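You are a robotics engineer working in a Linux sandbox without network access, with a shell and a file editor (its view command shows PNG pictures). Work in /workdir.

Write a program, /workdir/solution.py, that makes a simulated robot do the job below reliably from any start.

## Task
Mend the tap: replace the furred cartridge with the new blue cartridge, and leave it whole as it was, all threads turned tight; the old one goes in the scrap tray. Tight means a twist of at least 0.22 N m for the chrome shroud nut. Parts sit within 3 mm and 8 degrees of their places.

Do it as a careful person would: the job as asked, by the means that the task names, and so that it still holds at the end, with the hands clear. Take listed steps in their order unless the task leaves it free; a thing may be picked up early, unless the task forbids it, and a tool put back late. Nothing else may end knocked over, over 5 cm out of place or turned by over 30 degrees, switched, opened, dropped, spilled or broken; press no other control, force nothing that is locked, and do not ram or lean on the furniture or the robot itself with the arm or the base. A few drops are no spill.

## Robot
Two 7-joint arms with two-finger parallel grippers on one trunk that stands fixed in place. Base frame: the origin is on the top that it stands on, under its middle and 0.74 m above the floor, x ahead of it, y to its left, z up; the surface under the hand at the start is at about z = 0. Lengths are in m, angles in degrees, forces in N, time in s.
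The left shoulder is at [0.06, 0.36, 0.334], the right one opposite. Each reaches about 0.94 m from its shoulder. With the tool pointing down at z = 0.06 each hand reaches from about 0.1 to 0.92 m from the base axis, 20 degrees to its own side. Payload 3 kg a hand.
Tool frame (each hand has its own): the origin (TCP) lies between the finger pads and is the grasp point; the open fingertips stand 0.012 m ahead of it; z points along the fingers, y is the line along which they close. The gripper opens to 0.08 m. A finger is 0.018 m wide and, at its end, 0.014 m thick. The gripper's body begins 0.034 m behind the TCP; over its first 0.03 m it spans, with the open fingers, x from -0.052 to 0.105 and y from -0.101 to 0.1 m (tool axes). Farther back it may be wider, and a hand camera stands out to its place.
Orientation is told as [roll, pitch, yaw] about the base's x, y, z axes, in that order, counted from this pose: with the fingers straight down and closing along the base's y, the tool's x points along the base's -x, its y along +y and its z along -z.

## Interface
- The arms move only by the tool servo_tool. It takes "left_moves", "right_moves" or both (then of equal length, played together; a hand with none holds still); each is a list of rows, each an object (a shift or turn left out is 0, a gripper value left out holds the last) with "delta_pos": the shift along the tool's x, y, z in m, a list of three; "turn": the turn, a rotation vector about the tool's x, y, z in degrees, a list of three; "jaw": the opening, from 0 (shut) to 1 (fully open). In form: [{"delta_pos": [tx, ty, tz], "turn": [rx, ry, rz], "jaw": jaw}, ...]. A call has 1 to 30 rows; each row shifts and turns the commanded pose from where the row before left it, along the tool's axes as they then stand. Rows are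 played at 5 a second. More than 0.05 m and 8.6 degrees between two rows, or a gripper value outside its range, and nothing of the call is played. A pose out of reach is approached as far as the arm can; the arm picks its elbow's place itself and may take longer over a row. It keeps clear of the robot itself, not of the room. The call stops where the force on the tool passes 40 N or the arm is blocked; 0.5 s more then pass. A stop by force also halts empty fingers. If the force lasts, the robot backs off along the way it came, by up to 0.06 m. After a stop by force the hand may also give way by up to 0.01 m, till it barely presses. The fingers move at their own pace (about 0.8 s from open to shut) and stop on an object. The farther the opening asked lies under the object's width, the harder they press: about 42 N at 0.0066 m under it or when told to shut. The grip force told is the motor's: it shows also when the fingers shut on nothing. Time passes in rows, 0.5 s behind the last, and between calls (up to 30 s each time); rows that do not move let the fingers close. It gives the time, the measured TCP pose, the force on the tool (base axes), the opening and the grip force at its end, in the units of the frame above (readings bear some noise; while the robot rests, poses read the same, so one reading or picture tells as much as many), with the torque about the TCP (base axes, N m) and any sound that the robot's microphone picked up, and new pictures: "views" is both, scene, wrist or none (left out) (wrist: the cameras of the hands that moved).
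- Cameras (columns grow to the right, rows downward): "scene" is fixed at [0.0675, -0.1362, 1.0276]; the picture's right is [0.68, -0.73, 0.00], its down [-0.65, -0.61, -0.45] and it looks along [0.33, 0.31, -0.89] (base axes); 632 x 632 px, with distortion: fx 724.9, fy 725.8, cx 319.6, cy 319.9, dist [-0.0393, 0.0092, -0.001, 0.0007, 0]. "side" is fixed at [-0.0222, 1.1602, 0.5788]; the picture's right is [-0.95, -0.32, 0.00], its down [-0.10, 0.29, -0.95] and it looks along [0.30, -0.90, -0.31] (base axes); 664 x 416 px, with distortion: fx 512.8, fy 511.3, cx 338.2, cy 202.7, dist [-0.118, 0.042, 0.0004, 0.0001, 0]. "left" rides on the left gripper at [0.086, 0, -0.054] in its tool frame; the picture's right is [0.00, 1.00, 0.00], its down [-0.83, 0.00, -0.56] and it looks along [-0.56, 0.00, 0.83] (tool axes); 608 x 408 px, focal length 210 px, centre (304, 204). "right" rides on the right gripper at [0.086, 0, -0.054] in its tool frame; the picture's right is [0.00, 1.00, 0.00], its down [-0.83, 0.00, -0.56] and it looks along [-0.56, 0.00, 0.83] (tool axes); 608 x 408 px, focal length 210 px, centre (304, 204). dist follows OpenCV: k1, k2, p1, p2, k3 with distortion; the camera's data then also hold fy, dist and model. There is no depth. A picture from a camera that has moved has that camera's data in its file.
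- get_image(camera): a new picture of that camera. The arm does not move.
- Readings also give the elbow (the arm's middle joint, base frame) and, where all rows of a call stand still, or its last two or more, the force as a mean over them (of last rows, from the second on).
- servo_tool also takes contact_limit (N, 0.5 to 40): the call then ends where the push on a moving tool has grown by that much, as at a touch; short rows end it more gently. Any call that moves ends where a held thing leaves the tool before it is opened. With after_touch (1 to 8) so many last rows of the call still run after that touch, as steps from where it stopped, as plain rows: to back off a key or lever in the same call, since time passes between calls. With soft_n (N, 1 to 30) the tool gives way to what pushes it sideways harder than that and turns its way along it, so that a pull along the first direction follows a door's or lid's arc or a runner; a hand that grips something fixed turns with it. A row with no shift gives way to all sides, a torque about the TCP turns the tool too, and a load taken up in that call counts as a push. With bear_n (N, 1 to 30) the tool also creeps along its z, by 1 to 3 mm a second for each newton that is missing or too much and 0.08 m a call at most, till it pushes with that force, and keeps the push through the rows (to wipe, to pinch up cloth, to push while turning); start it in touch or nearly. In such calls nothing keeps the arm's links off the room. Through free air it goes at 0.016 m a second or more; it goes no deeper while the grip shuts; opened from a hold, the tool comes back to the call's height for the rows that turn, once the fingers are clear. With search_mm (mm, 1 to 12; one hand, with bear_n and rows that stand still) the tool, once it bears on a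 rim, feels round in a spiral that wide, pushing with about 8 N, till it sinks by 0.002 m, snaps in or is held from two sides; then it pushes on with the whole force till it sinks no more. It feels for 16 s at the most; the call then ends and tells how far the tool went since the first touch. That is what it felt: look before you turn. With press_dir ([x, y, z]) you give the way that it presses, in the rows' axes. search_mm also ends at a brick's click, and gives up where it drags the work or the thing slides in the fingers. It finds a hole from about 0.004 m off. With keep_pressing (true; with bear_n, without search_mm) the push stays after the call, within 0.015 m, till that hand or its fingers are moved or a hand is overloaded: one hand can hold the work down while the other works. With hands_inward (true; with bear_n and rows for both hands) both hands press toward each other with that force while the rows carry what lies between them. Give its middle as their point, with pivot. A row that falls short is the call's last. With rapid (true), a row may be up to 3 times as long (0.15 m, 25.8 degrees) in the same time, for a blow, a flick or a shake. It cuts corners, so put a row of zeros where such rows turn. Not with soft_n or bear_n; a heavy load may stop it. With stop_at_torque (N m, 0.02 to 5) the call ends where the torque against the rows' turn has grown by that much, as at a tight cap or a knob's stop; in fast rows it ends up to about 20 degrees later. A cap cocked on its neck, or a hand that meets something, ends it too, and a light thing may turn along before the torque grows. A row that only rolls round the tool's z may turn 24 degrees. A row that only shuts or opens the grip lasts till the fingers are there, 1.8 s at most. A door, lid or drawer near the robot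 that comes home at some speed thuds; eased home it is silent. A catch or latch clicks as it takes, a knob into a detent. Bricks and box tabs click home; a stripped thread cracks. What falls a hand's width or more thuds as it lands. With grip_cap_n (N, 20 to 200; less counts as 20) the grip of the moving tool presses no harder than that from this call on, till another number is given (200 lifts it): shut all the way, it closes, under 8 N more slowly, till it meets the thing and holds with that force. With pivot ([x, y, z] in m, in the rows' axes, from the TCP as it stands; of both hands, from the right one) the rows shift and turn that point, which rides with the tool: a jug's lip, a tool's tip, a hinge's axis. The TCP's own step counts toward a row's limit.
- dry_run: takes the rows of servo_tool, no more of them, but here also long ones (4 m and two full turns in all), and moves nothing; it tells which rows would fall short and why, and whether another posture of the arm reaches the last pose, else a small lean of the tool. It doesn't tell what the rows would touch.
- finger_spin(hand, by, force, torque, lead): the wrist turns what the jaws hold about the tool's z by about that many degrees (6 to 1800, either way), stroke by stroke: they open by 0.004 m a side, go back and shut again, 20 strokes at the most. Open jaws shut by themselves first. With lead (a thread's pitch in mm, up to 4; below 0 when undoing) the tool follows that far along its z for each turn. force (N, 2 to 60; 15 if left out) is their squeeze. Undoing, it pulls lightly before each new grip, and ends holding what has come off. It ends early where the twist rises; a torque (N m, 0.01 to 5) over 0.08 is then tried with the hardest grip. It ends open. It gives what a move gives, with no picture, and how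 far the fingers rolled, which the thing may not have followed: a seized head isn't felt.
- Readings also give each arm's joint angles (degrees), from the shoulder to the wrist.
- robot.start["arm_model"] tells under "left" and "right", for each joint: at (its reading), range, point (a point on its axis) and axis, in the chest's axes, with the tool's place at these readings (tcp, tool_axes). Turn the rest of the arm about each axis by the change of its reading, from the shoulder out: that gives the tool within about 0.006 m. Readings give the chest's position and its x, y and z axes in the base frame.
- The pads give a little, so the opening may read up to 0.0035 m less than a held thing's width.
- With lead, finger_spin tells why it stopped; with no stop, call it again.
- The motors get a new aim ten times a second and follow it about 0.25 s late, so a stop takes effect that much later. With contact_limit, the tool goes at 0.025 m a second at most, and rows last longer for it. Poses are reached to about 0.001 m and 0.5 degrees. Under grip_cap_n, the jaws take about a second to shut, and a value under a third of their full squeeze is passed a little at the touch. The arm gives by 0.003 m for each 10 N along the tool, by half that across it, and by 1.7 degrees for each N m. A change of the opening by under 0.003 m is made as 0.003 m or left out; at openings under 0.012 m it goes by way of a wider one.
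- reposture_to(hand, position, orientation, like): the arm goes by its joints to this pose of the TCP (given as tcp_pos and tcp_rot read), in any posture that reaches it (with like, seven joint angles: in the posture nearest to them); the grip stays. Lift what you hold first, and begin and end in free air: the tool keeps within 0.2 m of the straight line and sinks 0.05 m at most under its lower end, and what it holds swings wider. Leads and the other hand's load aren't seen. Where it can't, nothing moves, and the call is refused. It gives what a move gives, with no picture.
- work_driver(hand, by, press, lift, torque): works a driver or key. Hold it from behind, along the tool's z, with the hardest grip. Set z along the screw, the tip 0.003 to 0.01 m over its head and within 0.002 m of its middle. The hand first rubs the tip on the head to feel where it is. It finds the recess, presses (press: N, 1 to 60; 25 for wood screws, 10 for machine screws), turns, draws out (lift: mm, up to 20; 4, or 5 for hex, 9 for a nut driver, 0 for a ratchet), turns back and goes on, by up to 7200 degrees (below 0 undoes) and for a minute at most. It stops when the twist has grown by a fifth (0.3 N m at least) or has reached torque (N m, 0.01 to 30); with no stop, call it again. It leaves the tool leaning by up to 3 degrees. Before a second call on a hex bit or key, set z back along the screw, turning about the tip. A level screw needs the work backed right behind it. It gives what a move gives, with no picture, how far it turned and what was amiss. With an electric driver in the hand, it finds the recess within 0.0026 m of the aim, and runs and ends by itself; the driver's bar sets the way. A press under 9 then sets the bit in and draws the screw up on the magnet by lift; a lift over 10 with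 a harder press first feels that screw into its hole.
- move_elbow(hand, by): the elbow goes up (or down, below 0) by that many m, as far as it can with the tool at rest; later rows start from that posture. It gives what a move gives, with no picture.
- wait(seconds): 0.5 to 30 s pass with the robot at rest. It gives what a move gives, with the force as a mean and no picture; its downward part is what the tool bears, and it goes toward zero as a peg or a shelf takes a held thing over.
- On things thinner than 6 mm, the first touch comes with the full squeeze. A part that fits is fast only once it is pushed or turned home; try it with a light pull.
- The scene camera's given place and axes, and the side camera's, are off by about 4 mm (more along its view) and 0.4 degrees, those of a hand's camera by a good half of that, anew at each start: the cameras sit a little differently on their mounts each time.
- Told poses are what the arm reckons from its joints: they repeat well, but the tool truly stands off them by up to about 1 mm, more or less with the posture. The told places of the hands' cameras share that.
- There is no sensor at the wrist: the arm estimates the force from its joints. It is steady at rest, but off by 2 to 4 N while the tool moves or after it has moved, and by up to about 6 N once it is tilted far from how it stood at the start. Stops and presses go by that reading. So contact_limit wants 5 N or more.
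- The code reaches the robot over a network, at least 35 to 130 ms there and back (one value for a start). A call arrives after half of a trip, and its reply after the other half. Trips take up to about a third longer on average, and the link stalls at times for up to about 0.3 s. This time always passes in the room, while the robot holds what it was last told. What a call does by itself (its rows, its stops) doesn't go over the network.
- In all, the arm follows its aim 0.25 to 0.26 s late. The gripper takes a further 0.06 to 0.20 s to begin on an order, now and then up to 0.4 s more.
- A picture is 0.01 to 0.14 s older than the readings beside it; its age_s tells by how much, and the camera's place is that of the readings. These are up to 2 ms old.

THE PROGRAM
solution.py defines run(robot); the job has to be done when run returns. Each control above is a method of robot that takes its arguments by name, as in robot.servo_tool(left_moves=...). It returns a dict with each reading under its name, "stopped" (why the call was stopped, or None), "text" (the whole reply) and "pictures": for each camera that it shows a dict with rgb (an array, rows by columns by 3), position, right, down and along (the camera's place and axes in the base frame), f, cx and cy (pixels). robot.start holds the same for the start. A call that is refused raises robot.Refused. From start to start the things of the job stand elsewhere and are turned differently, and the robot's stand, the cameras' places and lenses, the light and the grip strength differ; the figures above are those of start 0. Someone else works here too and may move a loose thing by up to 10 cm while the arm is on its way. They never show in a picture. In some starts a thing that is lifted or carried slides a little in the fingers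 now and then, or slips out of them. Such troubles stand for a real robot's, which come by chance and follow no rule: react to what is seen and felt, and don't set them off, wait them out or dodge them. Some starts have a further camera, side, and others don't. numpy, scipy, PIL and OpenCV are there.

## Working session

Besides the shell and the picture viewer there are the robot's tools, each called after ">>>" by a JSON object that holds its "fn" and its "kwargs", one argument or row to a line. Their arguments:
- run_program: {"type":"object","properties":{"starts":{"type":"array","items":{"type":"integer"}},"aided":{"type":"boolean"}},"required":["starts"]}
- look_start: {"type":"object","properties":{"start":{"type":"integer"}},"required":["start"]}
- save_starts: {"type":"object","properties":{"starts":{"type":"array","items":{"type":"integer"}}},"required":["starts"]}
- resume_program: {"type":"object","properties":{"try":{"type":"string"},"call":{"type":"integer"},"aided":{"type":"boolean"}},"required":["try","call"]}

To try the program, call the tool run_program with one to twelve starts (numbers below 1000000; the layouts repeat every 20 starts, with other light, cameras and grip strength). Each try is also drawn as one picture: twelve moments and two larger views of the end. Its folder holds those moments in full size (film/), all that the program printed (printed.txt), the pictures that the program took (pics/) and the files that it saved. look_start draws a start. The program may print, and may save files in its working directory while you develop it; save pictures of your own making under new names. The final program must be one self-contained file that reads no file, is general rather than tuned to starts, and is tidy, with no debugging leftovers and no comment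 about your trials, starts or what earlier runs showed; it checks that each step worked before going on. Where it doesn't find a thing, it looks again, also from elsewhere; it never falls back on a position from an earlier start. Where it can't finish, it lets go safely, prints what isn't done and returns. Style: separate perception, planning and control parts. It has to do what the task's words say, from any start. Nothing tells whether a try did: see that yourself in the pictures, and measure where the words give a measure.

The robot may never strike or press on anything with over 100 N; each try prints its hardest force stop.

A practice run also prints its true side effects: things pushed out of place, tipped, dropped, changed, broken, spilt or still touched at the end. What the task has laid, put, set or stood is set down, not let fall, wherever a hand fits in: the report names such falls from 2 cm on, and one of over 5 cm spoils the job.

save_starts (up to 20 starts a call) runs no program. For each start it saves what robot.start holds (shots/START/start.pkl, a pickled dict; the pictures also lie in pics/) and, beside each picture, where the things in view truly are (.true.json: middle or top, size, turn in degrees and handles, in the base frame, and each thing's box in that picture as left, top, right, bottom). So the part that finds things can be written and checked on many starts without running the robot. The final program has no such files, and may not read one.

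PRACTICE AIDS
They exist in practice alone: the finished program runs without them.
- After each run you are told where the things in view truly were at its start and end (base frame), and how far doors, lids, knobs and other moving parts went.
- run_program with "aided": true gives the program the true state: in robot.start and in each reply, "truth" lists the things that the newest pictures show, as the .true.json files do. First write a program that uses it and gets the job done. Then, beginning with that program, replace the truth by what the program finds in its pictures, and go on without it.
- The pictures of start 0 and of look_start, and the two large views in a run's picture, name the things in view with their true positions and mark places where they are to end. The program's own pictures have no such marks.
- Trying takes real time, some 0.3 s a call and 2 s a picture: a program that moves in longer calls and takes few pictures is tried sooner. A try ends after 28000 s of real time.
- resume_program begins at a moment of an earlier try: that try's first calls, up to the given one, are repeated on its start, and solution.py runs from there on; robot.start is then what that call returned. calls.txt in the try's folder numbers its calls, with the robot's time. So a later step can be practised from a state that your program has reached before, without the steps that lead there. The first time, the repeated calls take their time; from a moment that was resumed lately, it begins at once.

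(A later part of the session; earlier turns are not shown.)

```bash
cd /workdir/dev; cat p1_perception.py
```

```text
# ======================================================================
# Perception
# ======================================================================

ROWS_ABOVE_FINGERS, ALL_ROWS = 255, 378
LIKENESS = 0.3                            # the least score at which a part counts as seen


def board_colour(h, s, v):
    return (h > 150) & (h < 208) & (s > 0.12) & (v < 0.75)


def table_colour(h, s, v):
    return (h > 15) & (h < 65) & (s > 0.12) & (s < 0.58) & (v > 0.4)


def tray_colour(h, s, v):
    return ((h > 325) | (h < 16)) & (s > 0.42) & (v > 0.15)


def blue_colour(h, s, v):
    return (h > 200) & (h < 235) & (s > 0.55) & (v > 0.2)


def not_blue(h, s, v):
    return ~blue_colour(h, s, v)


def cap_colour(h, s, v):
    return (h > 195) & (h < 240) & (s > 0.33)


def white_colour(h, s, v):
    return (s < 0.25) & (v > 0.42)


def any_colour(h, s, v):
    return np.ones_like(h, bool)


class View:
    """A picture of the hand camera. Only its upper rows count: the hand hides the rest."""

    def __init__(self, picture, mount, rows=ROWS_ABOVE_FINGERS):
        self.rgb = np.asarray(picture["rgb"], np.float32)
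        self.hsv = cv2.cvtColor(cv2.GaussianBlur(self.rgb / 255, (0, 0), 0.8), cv2.COLOR_RGB2HSV)
        self.rows = rows
        self.focal = float(picture["f"])
        self.middle = np.array([picture["cx"], picture["cy"]], np.float32)
        self.told_place = np.array(picture["position"], float)
        self.told_axes = np.array([picture["right"], picture["down"], picture["along"]], float)
        self.remount(mount)
        self._edges = {}

    def remount(self, mount):
        """Correct the told camera pose by a shift and a turn in the camera's own axes."""
        self.place = self.told_place + mount[:3] @ self.told_axes
        self.axes = Rotation.from_rotvec(mount[3:]).as_matrix() @ self.told_axes

    def project(self, points):
        q = (points - self.place.astype(points.dtype)) @ self.axes.T.astype(points.dtype)
        return q[..., :2] / np.maximum(q[..., 2:], 1e-3) * self.focal + self.middle

    def shows(self, points, border=0):
        u, v = np.moveaxis(self.project(points), -1, 0)
        return (u > border) & (u < self.rgb.shape[1] - border) & (v > border) & (v < self.rows - border)

    @staticmethod
    def sample(image, pixels):
        """The image's values at a table of pixels; zero beyond its border."""
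        pixels = np.ascontiguousarray(pixels, np.float32)
        return np.concatenate([cv2.remap(image, pixels[i:i + 30000], None, cv2.INTER_LINEAR)
                               for i in range(0, len(pixels), 30000)])

    def coloured(self, colour, points):
        """How much each of a table of points has that colour, from 0 to 1."""
        mask = colour(*np.moveaxis(self.hsv[:self.rows], -1, 0)).astype(np.float32)
        return self.sample(mask, self.project(points))

    def edges(self, blur):
        """Each pixel's edge direction as a doubled-angle vector, about 1 long on any clear edge."""
        if blur not in self._edges:
            tone = cv2.GaussianBlur(np.log(self.rgb[:self.rows] + 25), (0, 0), 0.7)
            gx, gy = cv2.Sobel(tone, -1, 1, 0, scale=1 / 8), cv2.Sobel(tone, -1, 0, 1, scale=1 / 8)
            xx, yy, xy = (gx * gx).mean(2), (gy * gy).mean(2), (gx * gy).mean(2)
            ridge = cv2.dilate(xx + yy, np.ones((3, 3))) + 0.03 ** 2
            vectors = np.dstack([yy - xx, -2 * xy]) / ridge[..., None]
            self._edges[blur] = cv2.GaussianBlur(vectors, (0, 0), blur) * np.float32(np.hypot(1, blur))
        return self._edges[blur]

    def along_edges(self, points, tangents, weights, blur):
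        """For each row of points: how well the curve through them follows the picture's edges."""
        pixels = self.project(points)
        x, y = np.moveaxis(self.project(points + np.float32(1e-3) * tangents) - pixels, -1, 0)
        length = np.hypot(x, y) + 1e-9
        edge = self.sample(self.edges(blur), pixels)
        agreement = (edge[..., 0] * (x * x - y * y) + edge[..., 1] * 2 * x * y) / length
        return (agreement * weights).sum(1) / ((length * weights).sum(1) + 1e-9)


class Outline:
    """The edges of a turned shape: a stack of drums (from, to, radius) and circles (height, radius) on its ends."""
    FLANK, RIM, CIRCLE = range(3)

    def __init__(self, drums, circles=(), spacing=0.004):
        def ring(height, radius, kind, facing, gap):
            count = max(6, round(2 * np.pi * radius / gap))
            return [(height, radius, 2 * np.pi * (i + 0.5) / count, kind, facing) for i in range(count)]

        points = ring(drums[0][0], drums[0][2], self.RIM, -1, spacing)
        for low, high, radius in drums:
            count = max(2, round((high - low) / spacing))
            points += [(low + (high - low) * (i + 0.5) / count, radius, side, self.FLANK, 0)
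                       for i in range(count) for side in (-1, 1)]
            points += ring(high, radius, self.RIM, 1, spacing)
        for height, radius in circles:
            points += ring(height, radius, self.CIRCLE, np.sign(height), spacing / 2)
        self.height, self.radius, self.angle, self.kind, self.facing = np.array(points, np.float32).T

    def match(self, view, centres, axes, blur):
        """How well the outline follows the view's edges in each of many poses."""
        centres = np.asarray(centres, np.float32)
        axes = np.broadcast_to(np.asarray(axes, np.float32), centres.shape)
        to_eye = view.place.astype(np.float32) - centres
        eye_height = (to_eye * axes).sum(-1, keepdims=True)
        to_eye = to_eye - eye_height * axes
        eye_range = np.linalg.norm(to_eye, axis=-1, keepdims=True) + 1e-6
        near = (to_eye / eye_range)[:, None]
        axes = axes[:, None]
        across = np.cross(axes, near)
        grazing = np.minimum(self.radius / eye_range, 1)
        flank = self.kind == self.FLANK
        cos = np.where(flank, grazing, np.cos(self.angle))[..., None]
        sin = np.where(flank, self.angle * np.sqrt(1 - grazing ** 2), np.sin(self.angle))[..., None]
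        faces_eye = self.facing * (eye_height - self.height) > 0.15 * eye_range
        visible = np.where(flank, grazing < 1, faces_eye | ((self.kind == self.RIM) & (cos[..., 0] > grazing)))
        points = centres[:, None] + self.height[:, None] * axes + self.radius[:, None] * (cos * near + sin * across)
        tangents = np.where(flank[:, None], axes, cos * across - sin * near)
        return view.along_edges(points, tangents, visible, blur)


class Part:
    """A round part of the tap. Heights count along its axis from its middle; the first drum is its body."""

    def __init__(self, name, drums, circles, colour, seat, grip, proud=0.0, lobes=0, capped=False, mounted=None):
        self.name, self.drums, self.colour, self.lobes, self.capped = name, drums, colour, lobes, capped
        self.seat = seat                    # height of its middle over the table when it is home
        self.proud = proud                  # how much higher it rests before it is turned or pressed home
        self.grip = grip                    # where the hand takes it from above
        self.radius, self.half = drums[0][2], -drums[0][0]
        self.outline = Outline(drums, circles)
        self.sketch = Outline(drums, circles, spacing=0.009)
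        self.mounted = mounted or self.outline

    def extent(self, axis):
        """How far it reaches below its middle with its top pointing that way."""
        level = np.hypot(axis[0], axis[1])
        return max(radius * level - h * axis[2] for *ends, radius in self.drums for h in ends)

    @property
    def shoulder(self):
        """The height of the top of its body when it is home."""
        return self.seat + (self.half if len(self.drums) == 1 else self.drums[0][1])

    @property
    def opening(self):
        """The opening of the fingers that passes round it."""
        return 2 * self.radius + 0.018

    def match(self, views, centres, axes, blur, outline=None):
        """How much the views look like this part in each of many poses."""
        centres, axes = np.asarray(centres, np.float32), np.asarray(axes, np.float32)
        return np.mean([(outline or self.outline).match(view, centres, axes, blur)
                        - self.miscoloured(view, centres, axes) for view in views], 0)

    def miscoloured(self, view, centres, axes):
        """A penalty where the body lacks its colour, or the cap shows on the wrong end."""
        body = centres + axes * np.float32(np.mean(self.drums[0][:2]))
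        skin = body[:, None] + (0.65 * self.radius * direction(np.arange(0, 360, 45))).astype(np.float32)
        penalty = 0.6 * np.maximum(0, 0.6 - view.coloured(self.colour, skin).mean(1))
        if self.capped:
            facing = (unit(view.place - centres) * axes).sum(-1, keepdims=True)
            cap = view.coloured(cap_colour, (centres + np.sign(facing) * self.half * axes)[:, None])
            penalty += 0.2 * ((np.abs(facing) > 0.3) * np.abs(cap - (facing > 0)))[:, 0]
        return penalty


SPINDLE = [(0.006, 0.015, 0.0055), (0.015, 0.03, 0.0038)]
CARTRIDGE = [(-0.03, 0.006, 0.0139)] + SPINDLE
CARTRIDGE_IN_TAP = Outline([(-0.006, 0.006, 0.0139)] + SPINDLE)
NUT_ON_TAP = Outline([(0.0135, 0.0145, 0.0243)], [(0.0142, 0.0074)])     # its flank mirrors the tap's foot

HEAD = Part("head", [(-0.0145, 0.013, 0.0205)], [(0.0147, 0.0088)], white_colour,
            seat=0.1365, grip=0.002, proud=0.001, lobes=8, capped=True)
NUT = Part("shroud nut", [(-0.0145, 0.0145, 0.0245)], [(0.0138, 0.0068), (-0.0145, 0.0195)], any_colour,
           seat=0.1045, grip=0.0075, proud=0.0046, lobes=12, mounted=NUT_ON_TAP)
OLD = Part("furred cartridge", CARTRIDGE, [], not_blue, seat=0.108, grip=0.0075, mounted=CARTRIDGE_IN_TAP)
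NEW = Part("blue cartridge", CARTRIDGE, [], blue_colour, seat=0.108, grip=0.0075, mounted=CARTRIDGE_IN_TAP)
BORE = Part("empty bore", [(-0.006, 0.006, 0.0185)], [(0.006, 0.0148)], any_colour, seat=0.096, grip=0.0)


def find_rectangle(views, colour, size, height):
    """The patch of that colour which, laid on that height, is most like a rectangle of that size; or None."""
    best, least = None, 0.013
    for view in views:
        mask = (view.coloured(colour, at_height(MAP, height)) > 0.5).astype(np.uint8)
        mask = cv2.morphologyEx(mask, cv2.MORPH_OPEN, np.ones((3, 3)))
        contours, _ = cv2.findContours(mask, cv2.RETR_EXTERNAL, cv2.CHAIN_APPROX_SIMPLE)
        for contour in sorted(contours, key=cv2.contourArea, reverse=True)[:4]:
            (i, j), sides, yaw = cv2.minAreaRect(np.ascontiguousarray(contour[..., ::-1]))
            for found, turn in ((sides, 0), (sides[::-1], 90)):
                misfit = np.abs((np.array(found) + 1) * CELL - size).max()
                if misfit < least:
                    best, least = Rectangle(MAP[0, 0] + CELL * np.array([i, j, 0]), wrap(yaw + turn, 180), size), misfit
    return best


def find_plain(views, board):
    """Which cells of the map show plain board or plain table in at least one view."""
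    edge = board.outside(MAP)
    floor = at_height(MAP, np.where(edge < 0, BOARD_TOP, 0.0))
    plain = np.abs(edge) < 0.01
    for view in views:
        plain |= np.where(edge < 0, view.coloured(board_colour, floor), view.coloured(table_colour, floor)) > 0.5
    return cv2.medianBlur(plain.astype(np.uint8), 5) > 0


def refine(score, pose, shifts, turns=()):
    """Climb score(centres, axes, blur) from a pose that may vary by about these shifts and rotation vectors."""
    rng = np.random.default_rng(0)
    shifts, turns = np.reshape(shifts, (-1, 3)), np.reshape(turns, (-1, 3))
    count = 60 * (len(shifts) + len(turns))
    for scale, blur in ((1, 1.5), (0.7, 1.5), (0.4, 0.9), (0.25, 0.6), (0.12, 0.6), (0.06, 0.6)):
        steps = scale * rng.normal(size=(count, len(shifts) + len(turns)))
        steps[0] = 0
        centres = pose.centre + steps[:, :len(shifts)] @ shifts
        axes = Rotation.from_rotvec(steps[:, len(shifts):] @ turns, degrees=True).apply(pose.axis)
        scores = score(centres, axes, blur)
        best = scores.argmax()
        pose = Pose(centres[best], axes[best], float(scores[best]))
    return pose


def fit_on_tap(part, views, near, reach, rises=(0.0,)):
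    """The best fit of the part upright on a tap within reach of that place, at these heights over its seat."""
    def score(centres, axes, blur):
        return part.match(views, centres, axes, blur, part.mounted)

    points = square_of_points(near, reach, 0.0015 if reach < 0.03 else 0.003)
    points = np.concatenate([at_height(points, part.seat + rise) for rise in rises])
    return refine(score, Pose(points[score(points, UP, 1.5).argmax()]), [0.0015 * EAST, 0.0015 * NORTH])


def fit_loose(part, views, points, floors, count):
    """So many fits of the part standing or lying at these points, each on its floor; the best first."""
    def score(centres, axes, blur):
        return part.match(views, centres, axes, blur)

    ways_up = [UP] + [-UP] * (part.half < part.radius) + list(direction(np.arange(0, 360, 15)))
    centres = np.array([at_height(points, floors + part.extent(axis)) for axis in ways_up])
    scores = np.array([part.match(views, c, axis, 1.5, part.sketch) for c, axis in zip(centres, ways_up)])
    fits = []
    for _ in range(count):
        way, i = np.unravel_index(scores.argmax(), scores.shape)
        pose = Pose(centres[way, i], ways_up[way])
        fits.append(refine(score, pose, [0.002 * EAST, 0.002 * NORTH], [6 * UP] if abs(pose.axis[2]) < 0.5 else []))
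        alike = np.array(ways_up) @ pose.axis > 0.7
        scores[np.ix_(alike, apart(points, pose.centre) < 0.012)] = -1
    return sorted(fits, key=lambda fit: -fit.score)


def fit_again(part, views, pose, reach):
    """The best fit of the part at the same height and in the same attitude, within reach of that pose."""
    def score(centres, axes, blur):
        return part.match(views, centres, axes, blur)

    points = square_of_points(pose.centre, reach, 0.0015)
    best = Pose(points[score(points, pose.axis, 1.5).argmax()], pose.axis)
    return refine(score, best, [0.001 * EAST, 0.001 * NORTH])


def fit_askew(part, views, pose):
    """The best fit near that pose for a part that may lean on something."""
    level = unit(np.cross(pose.axis, UP if abs(pose.axis[2]) < 0.9 else EAST))
    turns = [12 * level, 12 * np.cross(level, pose.axis)]
    for _ in range(2):
        pose = refine(lambda *poses: part.match(views, *poses), pose, 0.003 * np.eye(3), turns)
    return pose


def fit_perched(part, views, near):
    """The best fit of a part that is caught in any attitude on something near that place."""
    points = near + grid(*[np.arange(-0.02, 0.021, 0.004)] * 3)
    axes = [Rotation.from_euler("yz", [lean, yaw], degrees=True).apply(UP) for lean in range(0, 181, 18)
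            for yaw in np.linspace(0, 360, 1 + int(19 * np.sin(np.radians(lean))), endpoint=False)]
    scores = np.array([part.match(views, points, axis, 1.5, part.sketch) for axis in axes])
    guesses = [Pose(points[scores[i].argmax()], axes[i]) for i in np.argsort(-scores.max(1))[:6]]
    return max((fit_askew(part, views, guess) for guess in guesses), key=lambda fit: fit.score)


def fit_slide(part, view, centre):
    """How far a held upright part has slid down in the fingers from that place."""
    slides = np.arange(-0.003, 0.024, 0.0003)
    return float(slides[part.match([view], centre - slides[:, None] * UP, UP, 0.9).argmax()])


def find_again(part, views, pose):
    """The part's exact pose, if the last of the views shows it at about that pose; else None."""
    now = fit_again(part, views[-1:], pose, 0.015)
    if now.score < 0.6 * LIKENESS or apart(now.centre, pose.centre) > 0.005:
        return None
    return fit_again(part, views, pose, 0.003)


def lobe_yaw(part, views, pose):
    """The heading of one of the lobes of the upright part."""
    yaws = np.arange(0, 360 / part.lobes, 1.0)
    around = np.arange(0, 360, 3.0)
    phase = np.radians(part.lobes * (around - yaws[:, None]))[..., None]
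    out, ahead = direction(around), direction(around + 90)
    radius, ripple = part.radius - 0.0002, 0.0064 / part.lobes
    points = pose.centre + part.drums[0][1] * UP + (radius + ripple * np.cos(phase)) * out
    tangents = ahead - part.lobes * ripple / radius * np.sin(phase) * out
    return float(yaws[sum(view.along_edges(points, tangents, 1.0, 0.6) for view in views).argmax()])


def calibrate(views, near):
    """The camera's error on its mount, and the tap's place, from views all round the head."""
    pixels = [view.project(fit_on_tap(HEAD, [view], near, 0.02).centre + HEAD.half * UP) for view in views]

    def misfit(x):
        for view in views:
            view.remount(x[2:])
        seen = np.ravel([view.project(np.array([x[0], x[1], TAP_TOP])) for view in views])
        return np.r_[(seen - np.ravel(pixels)) / 0.4, x[2:5] / 0.002, x[5:] / 0.004]

    best = least_squares(misfit, np.r_[near[:2], np.zeros(6)], x_scale=1e-3, loss="soft_l1", f_scale=2).x
    misfit(best)
    return best[2:], np.array([best[0], best[1], 0.0])
```

```bash
cd /workdir/dev; cat p2_planning.py
```

```text
# ======================================================================
# Planning
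# ======================================================================

FINGER_TIP = 0.012                        # ahead of the TCP
CAMERA_BACK, CAMERA_UP = 0.086, 0.054     # of the camera from the TCP, with the hand straight down
OWN_SHOULDER, OTHER_SHOULDER = np.array([0.06, -0.36, 0.334]), np.array([0.06, 0.36, 0.334])
TILT_RANGE = (-40, 62)                    # at which the fingers get near the table before the hand's body
EASY_TILTS = (-25, 35)
SEARCH_REACH = 0.13
NUT_LOBE = 360 / NUT.lobes
GRASP_TILTS = (0, 15, -15, 23, -23, 30, -30, 38, -38, 45, 52, 56)


def attitude(yaw, tilt):
    """The tool's axes: straight down, with the wrist leaning by tilt toward the heading yaw."""
    return Rotation.from_euler("ZY", [yaw, 180 + tilt], degrees=True).as_matrix()


@dataclass(frozen=True)
class Stance:
    """A pose of the hand. Its yaw isn't wrapped, so it also tells how far the wrist is wound."""
    at: np.ndarray
    yaw: float
    tilt: float = 0.0

    @property
    def axes(self):
        return attitude(self.yaw, self.tilt)

    def shifted(self, by):
        return replace(self, at=self.at + by)

    def at_height(self, z):
        return replace(self, at=at_height(self.at, z))

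    def toward(self, other, share):
        return Stance(self.at + share * (other.at - self.at), self.yaw + share * (other.yaw - self.yaw),
                      self.tilt + share * (other.tilt - self.tilt))


@dataclass(frozen=True)
class Hold:
    """How a part sits in the hand: its middle in the tool's axes, and its lean with the hand straight down."""
    part: Part
    offset: np.ndarray
    lean: float

    @classmethod
    def of(cls, part, pose, stance):
        lean = np.degrees(np.arctan2(pose.axis @ direction(stance.yaw), pose.axis[2]))
        return cls(part, (pose.centre - stance.at) @ stance.axes * [1, 0, 1], lean - stance.tilt)

    def pose(self, stance):
        return Pose(stance.at + stance.axes @ self.offset, -attitude(stance.yaw, stance.tilt + self.lean)[:, 2])

    def below_hand(self, yaw, tilt):
        """From the TCP to the point under the part's middle on which it would rest."""
        pose = self.pose(Stance(np.zeros(3), yaw, tilt))
        return pose.centre - self.part.extent(pose.axis) * UP

    def settled(self, stance):
        """The pose into which the part rocks when it is let go in that stance."""
        pose, lean = self.pose(stance), stance.tilt + self.lean
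        rest = 90 * round(lean / 90)
        axis = -attitude(stance.yaw, rest)[:, 2]
        before, after = self.part.extent(pose.axis), self.part.extent(axis)
        rolled = np.radians(rest - lean) * (before + after) / 2
        return Pose(pose.centre + rolled * direction(stance.yaw) + (after - before) * UP, axis)


def mid_yaw(p):
    """The hand's yaw at p with the wrist in the middle of its range."""
    return heading(p - OWN_SHOULDER) + 45


def unwound(yaw, p):
    return mid_yaw(p) + wrap(yaw - mid_yaw(p))


def grip_yaw(part, pose, views, turn=0.0):
    """The hand's yaw about that far from the middle of its range; for the nut, with two of its lobes facing the pads."""
    yaw = mid_yaw(pose.centre) + turn
    return yaw + wrap(lobe_yaw(NUT, views, pose) - yaw, NUT_LOBE) if part is NUT else yaw


def reach_margin(at, yaw, tilt):
    """Roughly how far the hand is within its reach; the robot's dry run has the last word."""
    back = np.sin(np.radians(tilt)) * direction(yaw) + np.cos(np.radians(tilt)) * UP
    wrist = at + 0.21 * back
    arm = wrist - OWN_SHOULDER
    along, across = (arm * back).sum(-1), np.linalg.norm(np.cross(arm, back), axis=-1)
    stretch, bend = np.hypot(across - 0.088, along), np.degrees(np.arctan2(across, -along))
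    return np.min([0.715 - stretch, stretch - 0.21, (bend - 25) / 400, (154 - np.abs(yaw - mid_yaw(at))) / 400,
                   apart(wrist, OTHER_SHOULDER) - 0.2, apart(at, OTHER_SHOULDER) - 0.12,
                   apart(wrist, np.zeros(3)) - 0.12, apart(at, np.zeros(3)) - 0.1], 0)


def varied(stances):
    """Those of the stances that differ clearly from all that came before."""
    given = []
    for stance in stances:
        if all(apart(stance.at, other.at) > 0.035 or abs(stance.yaw - other.yaw) > 25 or stance.tilt != other.tilt
               for other in given):
            given.append(stance)
            yield stance


def hand_points(opening):
    """Points on the fingers, the gripper's body, the camera and the wrist, in the tool's axes."""
    across = np.linspace(-0.101, 0.101, 19)
    front = [(-0.052, -0.045), (0.099, -0.052), (0.105, -0.065)] + [(x, -0.034) for x in np.linspace(-0.044, 0.078, 11)]
    back = [(x, z) for x in (-0.056, 0.105) for z in (-0.08, -0.1, -0.12)]
    body = [(x, y, z) for x, z in front + back for y in across if x < 0.06 or abs(y) < 0.06]
    fingers = [(x, side * (opening / 2 + share * (0.014 + 0.9 * max(0, -0.004 - z))), z)
               for z in np.linspace(-0.034, FINGER_TIP, 7) for x in (-0.009, 0.009)
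               for side in (-1, 1) for share in (0, 0.5, 1)]
    wrist = [0.08 * direction(a) + z * UP for a in np.arange(0.0, 360, 15) for z in np.arange(-0.28, -0.12, 0.03)]
    return np.array(body + fingers + wrist)


def clearance(heights, points):
    return (points[..., 2] - on_map(heights, points)).min(-1)


@dataclass
class Layout:
    """What is known of the work place."""
    board: Rectangle
    tray: Rectangle
    tap: np.ndarray
    plain: np.ndarray                               # the map's cells that show bare board or table
    stack: list                                     # what is on the tap, from below
    loose: dict = field(default_factory=dict)       # the other parts' poses

    @property
    def plate(self):
        return Rectangle(self.tap, self.board.yaw, PLATE_SIZE)

    @property
    def spout(self):
        return Rectangle(self.tap - SPOUT_SIZE[0] / 2 * direction(self.board.yaw), self.board.yaw, SPOUT_SIZE)

    @property
    def top(self):
        """How high the tap stands as it now is."""
        return max(part.seat + part.half for part in self.stack)

    def lift(self, part):
        self.loose.pop(part, None)
        if part in self.stack:
            self.stack.remove(part)

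    def lay(self, part, pose):
        self.lift(part)
        self.loose[part] = pose
        self.plain |= apart(MAP, pose.centre) < 0.05

    def mount(self, part):
        self.lift(part)
        self.stack.append(part)

    def in_tray(self, part):
        pose = self.loose.get(part)
        return pose is not None and self.tray.outside(pose.centre) < -0.015

    def behind(self, points):
        """How far the points lie beyond the board's far edge."""
        return self.board.local(points)[..., 0] - BOARD_SIZE[0] / 2

    def floor(self, points, margin=0.0):
        """The height on which a part would rest at these points, with every surface grown by the margin."""
        return np.max([(self.board.outside(points) < margin) * BOARD_TOP,
                       (self.tray.outside(points) < margin) * TRAY_FLOOR,
                       (self.plate.outside(points) < margin) * PLATE_TOP], 0)

    def heights(self, without=None, tray_filled=False):
        """A map of how high the hand has to stay."""
        margin, top = 0.005, self.stack[-1]
        from_tray = self.tray.outside(MAP)
        behind = self.behind(MAP) - max([0.0] + [self.behind(pose.centre) + 0.012 for pose in self.loose.values()])
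        solids = [(np.abs(from_tray + 0.003) < 0.003 + margin, TRAY_RIM),
                  ((from_tray < 0) & tray_filled, TRAY_FLOOR + 2 * OLD.half),
                  (self.spout.outside(MAP) < margin, SPOUT_TOP),
                  (apart(MAP, self.tap) < TAP_RADIUS + margin, top.seat + top.half),
                  (apart(MAP, self.tap) < 0.012, self.top),
                  (~self.plain & (self.board.outside(MAP) > 0), 0.07),           # cloth and other clutter
                  (behind > 0.005, np.clip(2.1 * behind, 0, 0.27))]              # the leaflet, behind all the parts
        for part, pose in self.loose.items():
            if part is not without:
                solids += [(apart(MAP, pose.centre + h * pose.axis) < radius + margin,
                            pose.centre[2] + h * pose.axis[2] + radius * np.hypot(*pose.axis[:2]))
                           for low, high, radius in part.drums for h in np.linspace(low, high, 3)]
        return np.max([self.floor(MAP, margin)] + [where * (z + 0.003) for where, z in solids], 0)

    def resting_places(self, points):
        """The points with their floors; those near an edge come twice, once for each side."""
        low, high = self.floor(points, -0.006), self.floor(points, 0.006)
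        return np.concatenate([points, points[high > low]]), np.concatenate([low, high[high > low]])

    def hiding_places(self, centre):
        """The resting places round that centre which no known thing takes up."""
        points = square_of_points(at_height(centre, 0.0), SEARCH_REACH, 0.005)
        free = (self.behind(points) < 0.04) & (apart(points, self.tap) > TAP_RADIUS + 0.008)
        for part, pose in self.loose.items():
            free &= apart(points, pose.centre) > part.radius + 0.008
        return self.resting_places(points[free])

    def search_centres(self, first):
        """That place, then others that cover the board and the table round it, the nearest first."""
        steps = grid([-0.16, 0.05], [-0.23, 0.0, 0.23]) @ direction(self.board.yaw + np.array([0.0, 90.0]))
        return [first] + sorted(self.board.centre + steps, key=lambda centre: apart(centre, first))

    def free_spots(self, part):
        """Places on bare board or table with room for the part, the handiest first."""
        room = int(2 * (part.half + part.radius / 2 + 0.004) / CELL) | 1
        bare = cv2.erode(self.plain.astype(np.uint8), cv2.getStructuringElement(cv2.MORPH_ELLIPSE, (room, room)))
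        spots = MAP[::3, ::3][bare[::3, ::3] > 0]
        edge = self.board.outside(spots)
        good = (np.abs(edge) > max(part.half, part.radius) + 0.005) & (edge < 0.12)
        for thing in (self.tray, self.plate, self.spout):
            good &= thing.outside(spots) > 0.04
        for other, pose in self.loose.items():
            good &= (apart(spots, pose.centre) > 0.075) | (other is part)
        spots = at_height(spots[good], self.floor(spots[good]))
        ease = reach_margin(spots, mid_yaw(spots), 0.0)
        order = np.argsort(apart(spots, self.tap) + 3 * np.maximum(0, 0.08 - ease))
        return spots[order][ease[order] > 0.02]


def plan_route(start, goal, heights, hold=None):
    """Up, across and down, no higher than needed to clear everything on the way."""
    points = hand_points(0.08)
    if hold is not None:
        size = max(hold.part.radius, hold.part.half * abs(np.sin(np.radians(hold.lean))))
        points = np.vstack([points, grid([-size, 0, size], [-size, 0, size], [hold.offset[2] + hold.part.half])])
    level = 0.0
    for share in np.linspace(0, 1, 40):
        stance = start.toward(goal, share).at_height(0.0)
        swept = points @ stance.axes.T + stance.at
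        level = max(level, 0.025 - clearance(heights, swept), 0.1 - swept[:, 2].min())
    return [start.at_height(max(level, start.at[2])), goal.at_height(max(level, goal.at[2])), goal]


def plan_looks(point, height, yaw, heights):
    """Stances at that height from which the camera has a clear view of the point, the best near that yaw first."""
    options = []
    for at in square_of_points(at_height(point, height), 0.16, 0.02):
        for turn in np.arange(-150.0, 151, 30):
            eye = at - CAMERA_BACK * direction(yaw + turn) + CAMERA_UP * UP
            ahead, aside = direction(yaw + turn + np.array([0, 90])) @ (point - eye) / (eye[2] - point[2])
            if 0.12 < ahead < 0.72 and abs(aside) < 0.7:
                options.append((np.hypot(ahead - 0.45, aside) + abs(turn) / 150, at, yaw + turn, eye))
    for _, at, turned, eye in sorted(options, key=lambda option: option[0]):
        stance = Stance(at, unwound(turned, at))
        sight = point + np.linspace(0, 1, 30)[:, None] * (eye - point)
        sight = sight[apart(sight, point) > 0.04]
        if (reach_margin(at, stance.yaw, 0.0) > 0.01 and (not len(sight) or clearance(heights, sight) > 0)
                and clearance(heights, hand_points(0.08) @ stance.axes.T + at) > 0.015):
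            yield stance


def plan_grasps(part, pose, heights, yaw, tilts=GRASP_TILTS):
    """Stances that take the part across its body, the least tilted and nearest to that yaw first."""
    hand = hand_points(part.opening)
    on_end = abs(pose.axis[2]) > 0.985
    yaws = yaw + np.arange(0.0, 360, NUT_LOBE if part is NUT else 10) if on_end else heading(pose.axis) + np.array([0.0, 180])
    yaws = sorted(unwound(yaws, pose.centre), key=lambda turned: abs(turned - yaw))
    for tilt in tilts:
        along = (part.grip if pose.lean < 10 and tilt == 0 else
                 part.drums[0][0] + 0.007 if pose.lean > 135 else part.drums[0][1] - 0.009)
        options = []
        for turned in yaws:
            stance = Stance(pose.centre + along * pose.axis, turned, tilt)
            rise = max(0.0, 0.002 - clearance(heights, hand @ stance.axes.T + stance.at))
            margin = reach_margin(stance.at, turned, tilt)
            if rise < 0.007 and margin > 0:
                options.append((rise > 0.002, -min(margin, 0.04), len(options), stance.shifted(rise * UP)))
        yield from varied(option[-1] for option in sorted(options))


def plan_set_downs(hold, tilt, spots, heights, yaw):
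    """Stances with that tilt that rest the held part on one of the spots, in the order of the spots."""
    options = []
    for turn in np.arange(-180.0, 180, 15):
        at = spots - hold.below_hand(yaw + turn, tilt)
        turned = unwound(yaw + turn, at)
        hand = hand_points(hold.part.opening) @ attitude(yaw + turn, tilt).T
        margin = reach_margin(at, turned, tilt)
        good = np.flatnonzero(margin > 0.005)
        good = good[clearance(heights, at[good, None] + hand) > 0.0005]
        options += [(i + abs(turn) / 5 + 2000 * max(0, 0.04 - margin[i]), Stance(at[i], turned[i], tilt)) for i in good]
    return varied(stance for _, stance in sorted(options, key=lambda option: option[0]))


def resting_tilts(hold):
    """The leans in which the held part can come to rest, the nearest to upright first, and the hand's tilt for each.

    Let go at under half the angle that tips it over, a part rocks the rest of the way, which spares a hard tilt.
    """
    tipping = np.degrees(np.arctan2(hold.part.radius, hold.part.half))
    options = []
    for lean in (0, 90, -90, 180):
        exact, slack = wrap(lean - hold.lean), (90 - tipping if abs(lean) == 90 else tipping) / 2
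        options.append((abs(lean), float(np.clip(np.clip(exact, *EASY_TILTS), exact - slack, exact + slack))))
    return [(lean, tilt) for lean, tilt in options if TILT_RANGE[0] <= tilt <= TILT_RANGE[1]]


def next_grasp(part, pose, heights, yaw):
    """A grasp from above if the part stands upright, else one that can bring it nearer to upright; or None."""
    if pose.lean < 10:
        return next(plan_grasps(part, pose, heights, yaw, tilts=[0]), None)
    return next((grasp for grasp in plan_grasps(part, pose, heights, yaw)
                 if reach_margin(grasp.at, grasp.yaw, grasp.tilt) > 0.03
                 for lean, tilt in resting_tilts(Hold.of(part, pose, grasp))
                 if lean < pose.lean - 45 and -35 < tilt < 50), None)


def plan_parking(hold, layout, yaw, tilts=None):
    """Stances that rest the held part on a free spot, each with the grasp by which the job can go on from there."""
    heights = layout.heights(without=hold.part, tray_filled=OLD in layout.stack)
    spots = layout.free_spots(hold.part)
    for tilt in tilts or [tilt for _, tilt in resting_tilts(hold)]:
        for stance in islice(plan_set_downs(hold, tilt, spots, heights, yaw), 150):
            grasp = next_grasp(hold.part, hold.settled(stance), heights, stance.yaw)
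            if grasp:
                yield stance, grasp


def plan_moves(part, pose, layout, yaw):
    """Grasps, each with its set-downs, that bring an awkward part nearer to upright, else to a better place."""
    grasps = list(plan_grasps(part, pose, layout.heights(without=part), yaw))
    for wanted in (0, 90, 180):
        options = [(grasp, tilt) for grasp in grasps for lean, tilt in resting_tilts(Hold.of(part, pose, grasp))
                   if lean == wanted < pose.lean + 45]
        options.sort(key=lambda option: max(max(tilt, -1.5 * tilt) for tilt in (option[0].tilt, option[1])))
        for grasp, tilt in options[:8] + options[8::5]:
            yield grasp, plan_parking(Hold.of(part, pose, grasp), layout, grasp.yaw, [tilt])


def plan_scrapping(hold, layout):
    """Stances that rest the held part in the tray: in its middle and untipped if that is in reach."""
    heights = layout.heights(without=hold.part)
    spots = square_of_points(at_height(layout.tray.centre, TRAY_FLOOR), 0.04, 0.01)
    spots = spots[layout.tray.outside(spots) < -hold.part.half + 0.002]
    spots = spots[np.argsort(apart(spots, layout.tray.centre))]
    for _, tilt in sorted(resting_tilts(hold), key=lambda option: abs(option[1]))[:1]:
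        for tip in (0, 15, -15, 30, -30):
            yield from islice(plan_set_downs(hold, tilt + tip, spots, heights, mid_yaw(layout.tray.centre)), 8)
```

```bash
cd /workdir/dev; sed -n 1,330p p3_control.py
```

```text
# ======================================================================
# Control
# ======================================================================

FULL_OPENING = 0.08
HOVER = 0.06                              # over a grasp, where the hand takes a last look
SURVEY_HEIGHT, SAFE_HEIGHT = 0.38, 0.2
LEFT_REST = Stance(np.array([0.27, 0.72, 0.42]), 50.0)
TIGHT = 0.5                               # N m as the arm reads it, which covers that reading's error
ATTEMPTS = 6
GOES_ON = {BORE: (OLD, NEW), OLD: (NUT,), NEW: (NUT,), NUT: (HEAD,), HEAD: ()}


class Mishap(Exception):
    """A step went wrong; another attempt may do better."""


class Arm:
    """Moves one hand, and notices when it loses what it holds."""

    def __init__(self, robot, side):
        self.robot, self.side, self.reply = robot, side, robot.start
        self.opening = FULL_OPENING
        self.hold = None
        self.resync()

    def read(self, name):
        return np.array(self.reply[f"{self.side}_{name}"])

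    @property
    def axes(self):
        return Rotation.from_euler("xyz", self.read("tcp_rot"), degrees=True).as_matrix() @ attitude(0, 0)

    @property
    def stance(self):
        at, (x, y, z) = self.read("tcp_pos"), self.axes.T
        return Stance(at, unwound(heading(y) - 90, at), np.degrees(np.arctan2(x[2], -z[2])))

    @property
    def height(self):
        return float(self.read("tcp_pos")[2])

    def resync(self):
        """Rows count from the pose last commanded; after a stop that is the measured one."""
        self.aim, self.aim_axes = self.stance, self.axes
        self.doubt = 1.0            # how much of the next error counts as an error of the aim

    def servo(self, rows, **options):
        """Play the rows; tells whether they ran to their end."""
        for first in range(0, len(rows), 30):
            self.reply = self.robot.servo_tool(**{f"{self.side}_moves": rows[first:first + 30]}, **options)
            if self.hold and (self.read("width") < 0.004 or "left the tool" in self.reply["text"]):
                part, self.hold = self.hold.part, None
                self.resync()
                raise Mishap(f"the {part.name} slipped out of the fingers")
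            if self.reply["stopped"] or "out of reach" in self.reply["text"]:
                self.resync()
                return False
        return True

    def rows(self, route, step, turn):
        """Rows from the commanded pose along the route, with a still one at each corner."""
        rows, start, at, axes = [], self.aim, self.aim.at, self.aim_axes
        for goal in route:
            count = int(max(np.linalg.norm(goal.at - start.at) / step,
                            np.hypot(goal.yaw - start.yaw, goal.tilt - start.tilt) / turn)) + 1
            for stance in (start.toward(goal, (i + 1) / count) for i in range(count)):
                rows.append({"delta_pos": ((stance.at - at) @ axes).tolist(),
                             "turn": Rotation.from_matrix(axes.T @ stance.axes).as_rotvec(degrees=True).tolist()})
                at, axes = stance.at, stance.axes
            rows.append({})
            start = goal
        return rows

    def go(self, *route, step=0.03, **options):
        """Move in straight lines through these stances; tells whether the hand got there."""
        if not self.servo(self.rows(route, step, 7.5), **options):
            return False
        self.aim = route[-1].toward(self.stance, self.doubt)
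        self.aim_axes = self.aim.axes @ Rotation.from_rotvec(
            self.doubt * Rotation.from_matrix(self.aim.axes.T @ self.axes).as_rotvec()).as_matrix()
        self.doubt = 0.3
        return True

    def rise(self, z, step=0.02):
        if self.aim.at[2] < z and not self.go(self.aim.at_height(z), step=step) and self.reply["stopped"]:
            raise Mishap("the hand can't rise")

    def roll(self, by, rise=0.0, step=20.0, **options):
        """Turn the upright hand about its own axis; tells whether it turned all the way."""
        count = int(np.ceil(abs(by) / step))
        if not self.servo([{"turn": [0, 0, -by / count], "delta_pos": [0, 0, -rise / count]}] * count, **options):
            return False
        self.aim = Stance(self.aim.at + rise * UP, self.aim.yaw + by, self.aim.tilt)
        self.aim_axes = self.aim_axes @ Rotation.from_euler("z", -by, degrees=True).as_matrix()
        return True

    def rock(self, touch):
        """Press lightly down from that stance, and tip the hand to and fro."""
        for tip in (0, 9, -9, 0):
            self.go(replace(touch.shifted(-0.005 * UP), tilt=touch.tilt + tip), step=0.004)

    def straighten(self):
        """The elbow drifts aside as the hand goes to and fro; bring it back on top, high over everything."""
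        if self.hold is None and abs(self.read("joint angles")[2]) > 40:
            self.rise(SURVEY_HEIGHT, step=0.04)
            bearing = heading(self.aim.at - OWN_SHOULDER)
            with suppress(self.robot.Refused):
                self.reply = self.robot.reposture_to(
                    hand=self.side, position=self.read("tcp_pos").tolist(), orientation=self.read("tcp_rot").tolist(),
                    like=[float(angle) for angle in (bearing, 0, 0, 120, 0, 55, bearing - self.aim.yaw)])
                self.resync()

    def open(self, opening=None):
        """Let go: open the fingers that far, or as far as they were before they shut."""
        self.hold, self.opening = None, opening or self.opening
        if abs(self.read("width") - self.opening) > 0.003:
            self.servo([{"jaw": self.opening / FULL_OPENING}])

    def shut_on(self, part):
        self.servo([{"jaw": 0.0}])
        if abs(self.read("width") + 0.001 - 2 * part.radius) > 0.004:
            raise Mishap(f"the fingers didn't get the {part.name}")

    def pulls_free(self):
        """Whether what the fingers grip follows a light pull upward."""
        before = self.height
        return self.go(self.aim.shifted(0.003 * UP)) and self.height > before + 0.002

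    def route(self, goals, heights):
        route = [self.aim]
        for goal in goals:
            route += plan_route(route[-1], goal, heights, self.hold)
        return route[1:]

    def reaches(self, goals, heights):
        """Whether the arm can go to these stances, one after the other."""
        rows = [row for row in self.rows(self.route(goals, heights), 0.4, 60.0) if row]
        try:
            return "every row is in reach" in self.robot.dry_run(**{f"{self.side}_moves": rows})["text"]
        except self.robot.Refused:
            return False

    def first_in_reach(self, goals, heights):
        return next((goal for goal in islice(goals, 30) if self.reaches([goal], heights)), None)

    def travel(self, goal, heights):
        """Go to the stance over everything in the way, and settle there."""
        route = self.route([goal], heights)
        for _ in range(2):
            if not self.go(*route):
                raise Mishap("the hand was stopped on its way")
            twist = Rotation.from_matrix(goal.axes.T @ self.axes).magnitude()
            if np.linalg.norm(self.stance.at - goal.at) < 0.0015 and twist < np.radians(1.0):
                return
            self.resync()
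            route = [goal]

    def feel_down(self, z, beyond):
        """Sink until a touch that is expected at height z; tells whether there was one."""
        goal, last = self.aim.at_height(z - beyond), np.inf
        while not self.go(goal, step=0.0025, contact_limit=6):
            if not self.reply["stopped"]:
                raise Mishap("the hand can't reach down")
            if self.height < z + 0.002 or last - self.height < 0.001:
                return True
            last = self.height
        return False


class Lookout:
    """Takes the hand's camera to where it is needed, and keeps the layout up to date."""

    def __init__(self, arm):
        self.arm, self.mount, self.layout = arm, np.zeros(6), None
        self.swing = 0.0            # added to all viewing directions, to look from elsewhere
        self.mishap_at = None       # where the hand was when something last went wrong

    def view(self, rows=ROWS_ABOVE_FINGERS):
        side = self.arm.side
        return View(self.arm.robot.get_image(camera=side)["pictures"][side], self.mount, rows)

    def look_at(self, point, height, turns):
        """Views of the point, with the hand at that height and turned that far from the middle of its range."""
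        heights = self.layout.heights() if self.layout else np.zeros(MAP.shape[:2])
        yaws = sorted(unwound(mid_yaw(point) + self.swing + np.array(turns, float), point))
        views = []
        self.arm.straighten()
        for yaw in yaws if self.arm.aim.yaw < np.mean(yaws) else yaws[::-1]:
            stance = self.arm.first_in_reach(plan_looks(point, height, yaw, heights), heights)
            if stance:
                self.arm.travel(stance, heights)
                views.append(self.view())
        if not views:
            raise Mishap("there is no place to look from")
        return views

    def survey(self):
        """Look over the whole work place for the board, the tray and free room."""
        old = self.layout
        centre = old.board.centre if old else np.array([0.34, 0.1, 0.0])
        views = self.look_at(at_height(centre, BOARD_TOP), SURVEY_HEIGHT, (-105, -15, 75))
        board = find_rectangle(views, board_colour, BOARD_SIZE, BOARD_TOP)
        tray = find_rectangle(views, tray_colour, TRAY_SIZE, TRAY_RIM - 0.004)
        if board is None or tray is None:
            raise Mishap("the board and the tray aren't both to be seen")
        if old:
            old.board, old.tray, old.plain = board, tray, find_plain(views, board)
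            for part, pose in list(old.loose.items()):
                if fit_again(part, views, pose, 0.006).score < LIKENESS / 2:
                    old.lift(part)
                else:
                    old.lay(part, pose)
        else:
            head = max((fit_on_tap(HEAD, [view], board.centre, 0.2) for view in views), key=lambda fit: fit.score)
            if head.score < LIKENESS:
                raise Mishap("the tap isn't to be seen")
            self.layout = Layout(board, tray, at_height(head.centre, 0.0), find_plain(views, board),
                                 [BORE, OLD, NUT, HEAD])
        return views

    def get_bearings(self):
        """Find the tap and calibrate the camera on it; gives the heading of a lobe of its head."""
        views = self.survey()
        close = self.look_at(at_height(self.layout.tap, TAP_TOP), SAFE_HEIGHT, (-135, -45, 45, 135))
        self.mount, self.layout.tap = calibrate(views + close, self.layout.tap)
        return lobe_yaw(HEAD, close, Pose(at_height(self.layout.tap, HEAD.seat)))

    def tap_views(self, height=SAFE_HEIGHT):
        return self.look_at(at_height(self.layout.tap, self.layout.stack[-1].shoulder), height, (-90, 90))

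    def sight_tap(self):
        """Check that the tap shows the part it should, and take its place anew; gives that part's pose and the views."""
        layout, part = self.layout, self.layout.stack[-1]
        for height, reach in ((SAFE_HEIGHT, 0.01), (0.3, 0.11), (SAFE_HEIGHT, 0.01)):
            views = self.tap_views(height)
            pose = fit_on_tap(part, views, layout.tap, reach, np.arange(0, part.proud + 1e-4, 0.0015))
            if pose.score > LIKENESS:
                layout.tap = at_height(pose.centre, 0.0)
                if height == SAFE_HEIGHT:
                    return pose, views
        raise Mishap(f"the {part.name} isn't to be seen on the tap")

    def sight_tray(self):
        views = self.look_at(at_height(self.layout.tray.centre, TRAY_RIM), SAFE_HEIGHT, (-45,))
        tray = find_rectangle(views, tray_colour, TRAY_SIZE, TRAY_RIM - 0.002)
        if tray is None:
            raise Mishap("the tray isn't where it was")
        self.layout.tray = tray

    def examine(self, part, near):
        """Look closely for the loose part near that place; gives its pose and the views, or None."""
        views = self.look_at(near, near[2] + 0.1, (-60, 60))
        places = self.layout.resting_places(square_of_points(near, 0.03, 0.003))
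        fits = {kind: fit_loose(kind, views, *places, 5)[0] for kind in (HEAD, NUT, OLD, NEW)}
        pose, askew = fits[part], fit_askew(part, views, fits[part])
        if askew.axis @ pose.axis < np.cos(np.radians(10)) and askew.score > max(pose.score, LIKENESS) + 0.08:
            pose = askew
        known = self.layout.loose.get(part)
        expected = known and apart(known.centre, pose.centre) < 0.004 and known.axis @ pose.axis > 0.9
        rivals = [fit.score for fit in fits.values() if apart(fit.centre, pose.centre) < 0.015]
        if pose.score < max([0.7 * LIKENESS if expected else LIKENESS] + rivals):
            return None
        self.layout.lay(part, pose)
        return pose, views

    def fell_on_tap(self, part):
        """The pose of a lost part if it sits on the tap, in its place or askew, with the views; else None."""
        layout, views = self.layout, self.tap_views()
        if part in GOES_ON[layout.stack[-1]]:
            pose = fit_on_tap(part, views, layout.tap, 0.008, np.arange(0, 0.028, 0.002))
            if pose.score > LIKENESS:
                layout.mount(part)
                return pose, views
        pose = fit_perched(part, views, at_height(layout.tap, layout.stack[-1].shoulder + 0.02))
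        if pose.score < LIKENESS + 0.05:
            return None
        layout.lay(part, pose)
        return pose, views

    def search(self, part, centre):
        """Look round that centre for the part, and closely at the likeliest places; gives its pose and views, or None."""
        views = self.look_at(at_height(centre, BOARD_TOP), SAFE_HEIGHT, (-120, 0, 120))
        tried = []
        for guess in fit_loose(part, views, *self.layout.hiding_places(centre), 16):
            if len(tried) < 2 and guess.score > 0.6 * LIKENESS and all(apart(guess.centre, p) > 0.025 for p in tried):
                tried.append(guess.centre)
                found = self.examine(part, guess.centre)
                if found:
                    return found
        return None

    def locate(self, part):
        """Find the part wherever it now is; gives its pose and the close views of it."""
        layout = self.layout
        if part in layout.stack:
            return self.sight_tap()
        known, found = layout.loose.get(part), None
        last_place = known.centre if known else layout.board.centre if self.mishap_at is None else self.mishap_at
        if known and apart(known.centre, layout.tap) > TAP_RADIUS:
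            found = self.examine(part, known.centre)
        if not found:
            layout.lift(part)
            found = apart(last_place, layout.tap) < 0.08 and self.fell_on_tap(part)
        for centre in layout.search_centres(last_place):
            found = found or self.search(part, centre)
        found = found or self.fell_on_tap(part)
        if not found:
            raise Mishap(f"the {part.name} isn't to be found")
        return found

    def clings(self, hold, view):
        """Whether the view shows the part that was let go hanging on one of the open fingers."""
        pose = hold.pose(self.arm.stance)
        aside = (self.arm.opening / 2 - hold.part.radius) * self.arm.axes[:, 1]
        return max(fit_again(hold.part, [view], replace(pose, centre=pose.centre + side * aside), 0.002).score
                   for side in (-1, 1)) > 0.6 * LIKENESS


class Fitter:
    """The job, step by step. Each step starts from what it finds, so it can be tried again."""

    def __init__(self, robot):
        self.left, self.arm = Arm(robot, "left"), Arm(robot, "right")
        self.lookout = Lookout(self.arm)
        self.first_lobe = None      # heading of a lobe of the head as it was found
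        self.head_turn = 0.0        # how far the head has been turned since

    @property
    def layout(self):
```

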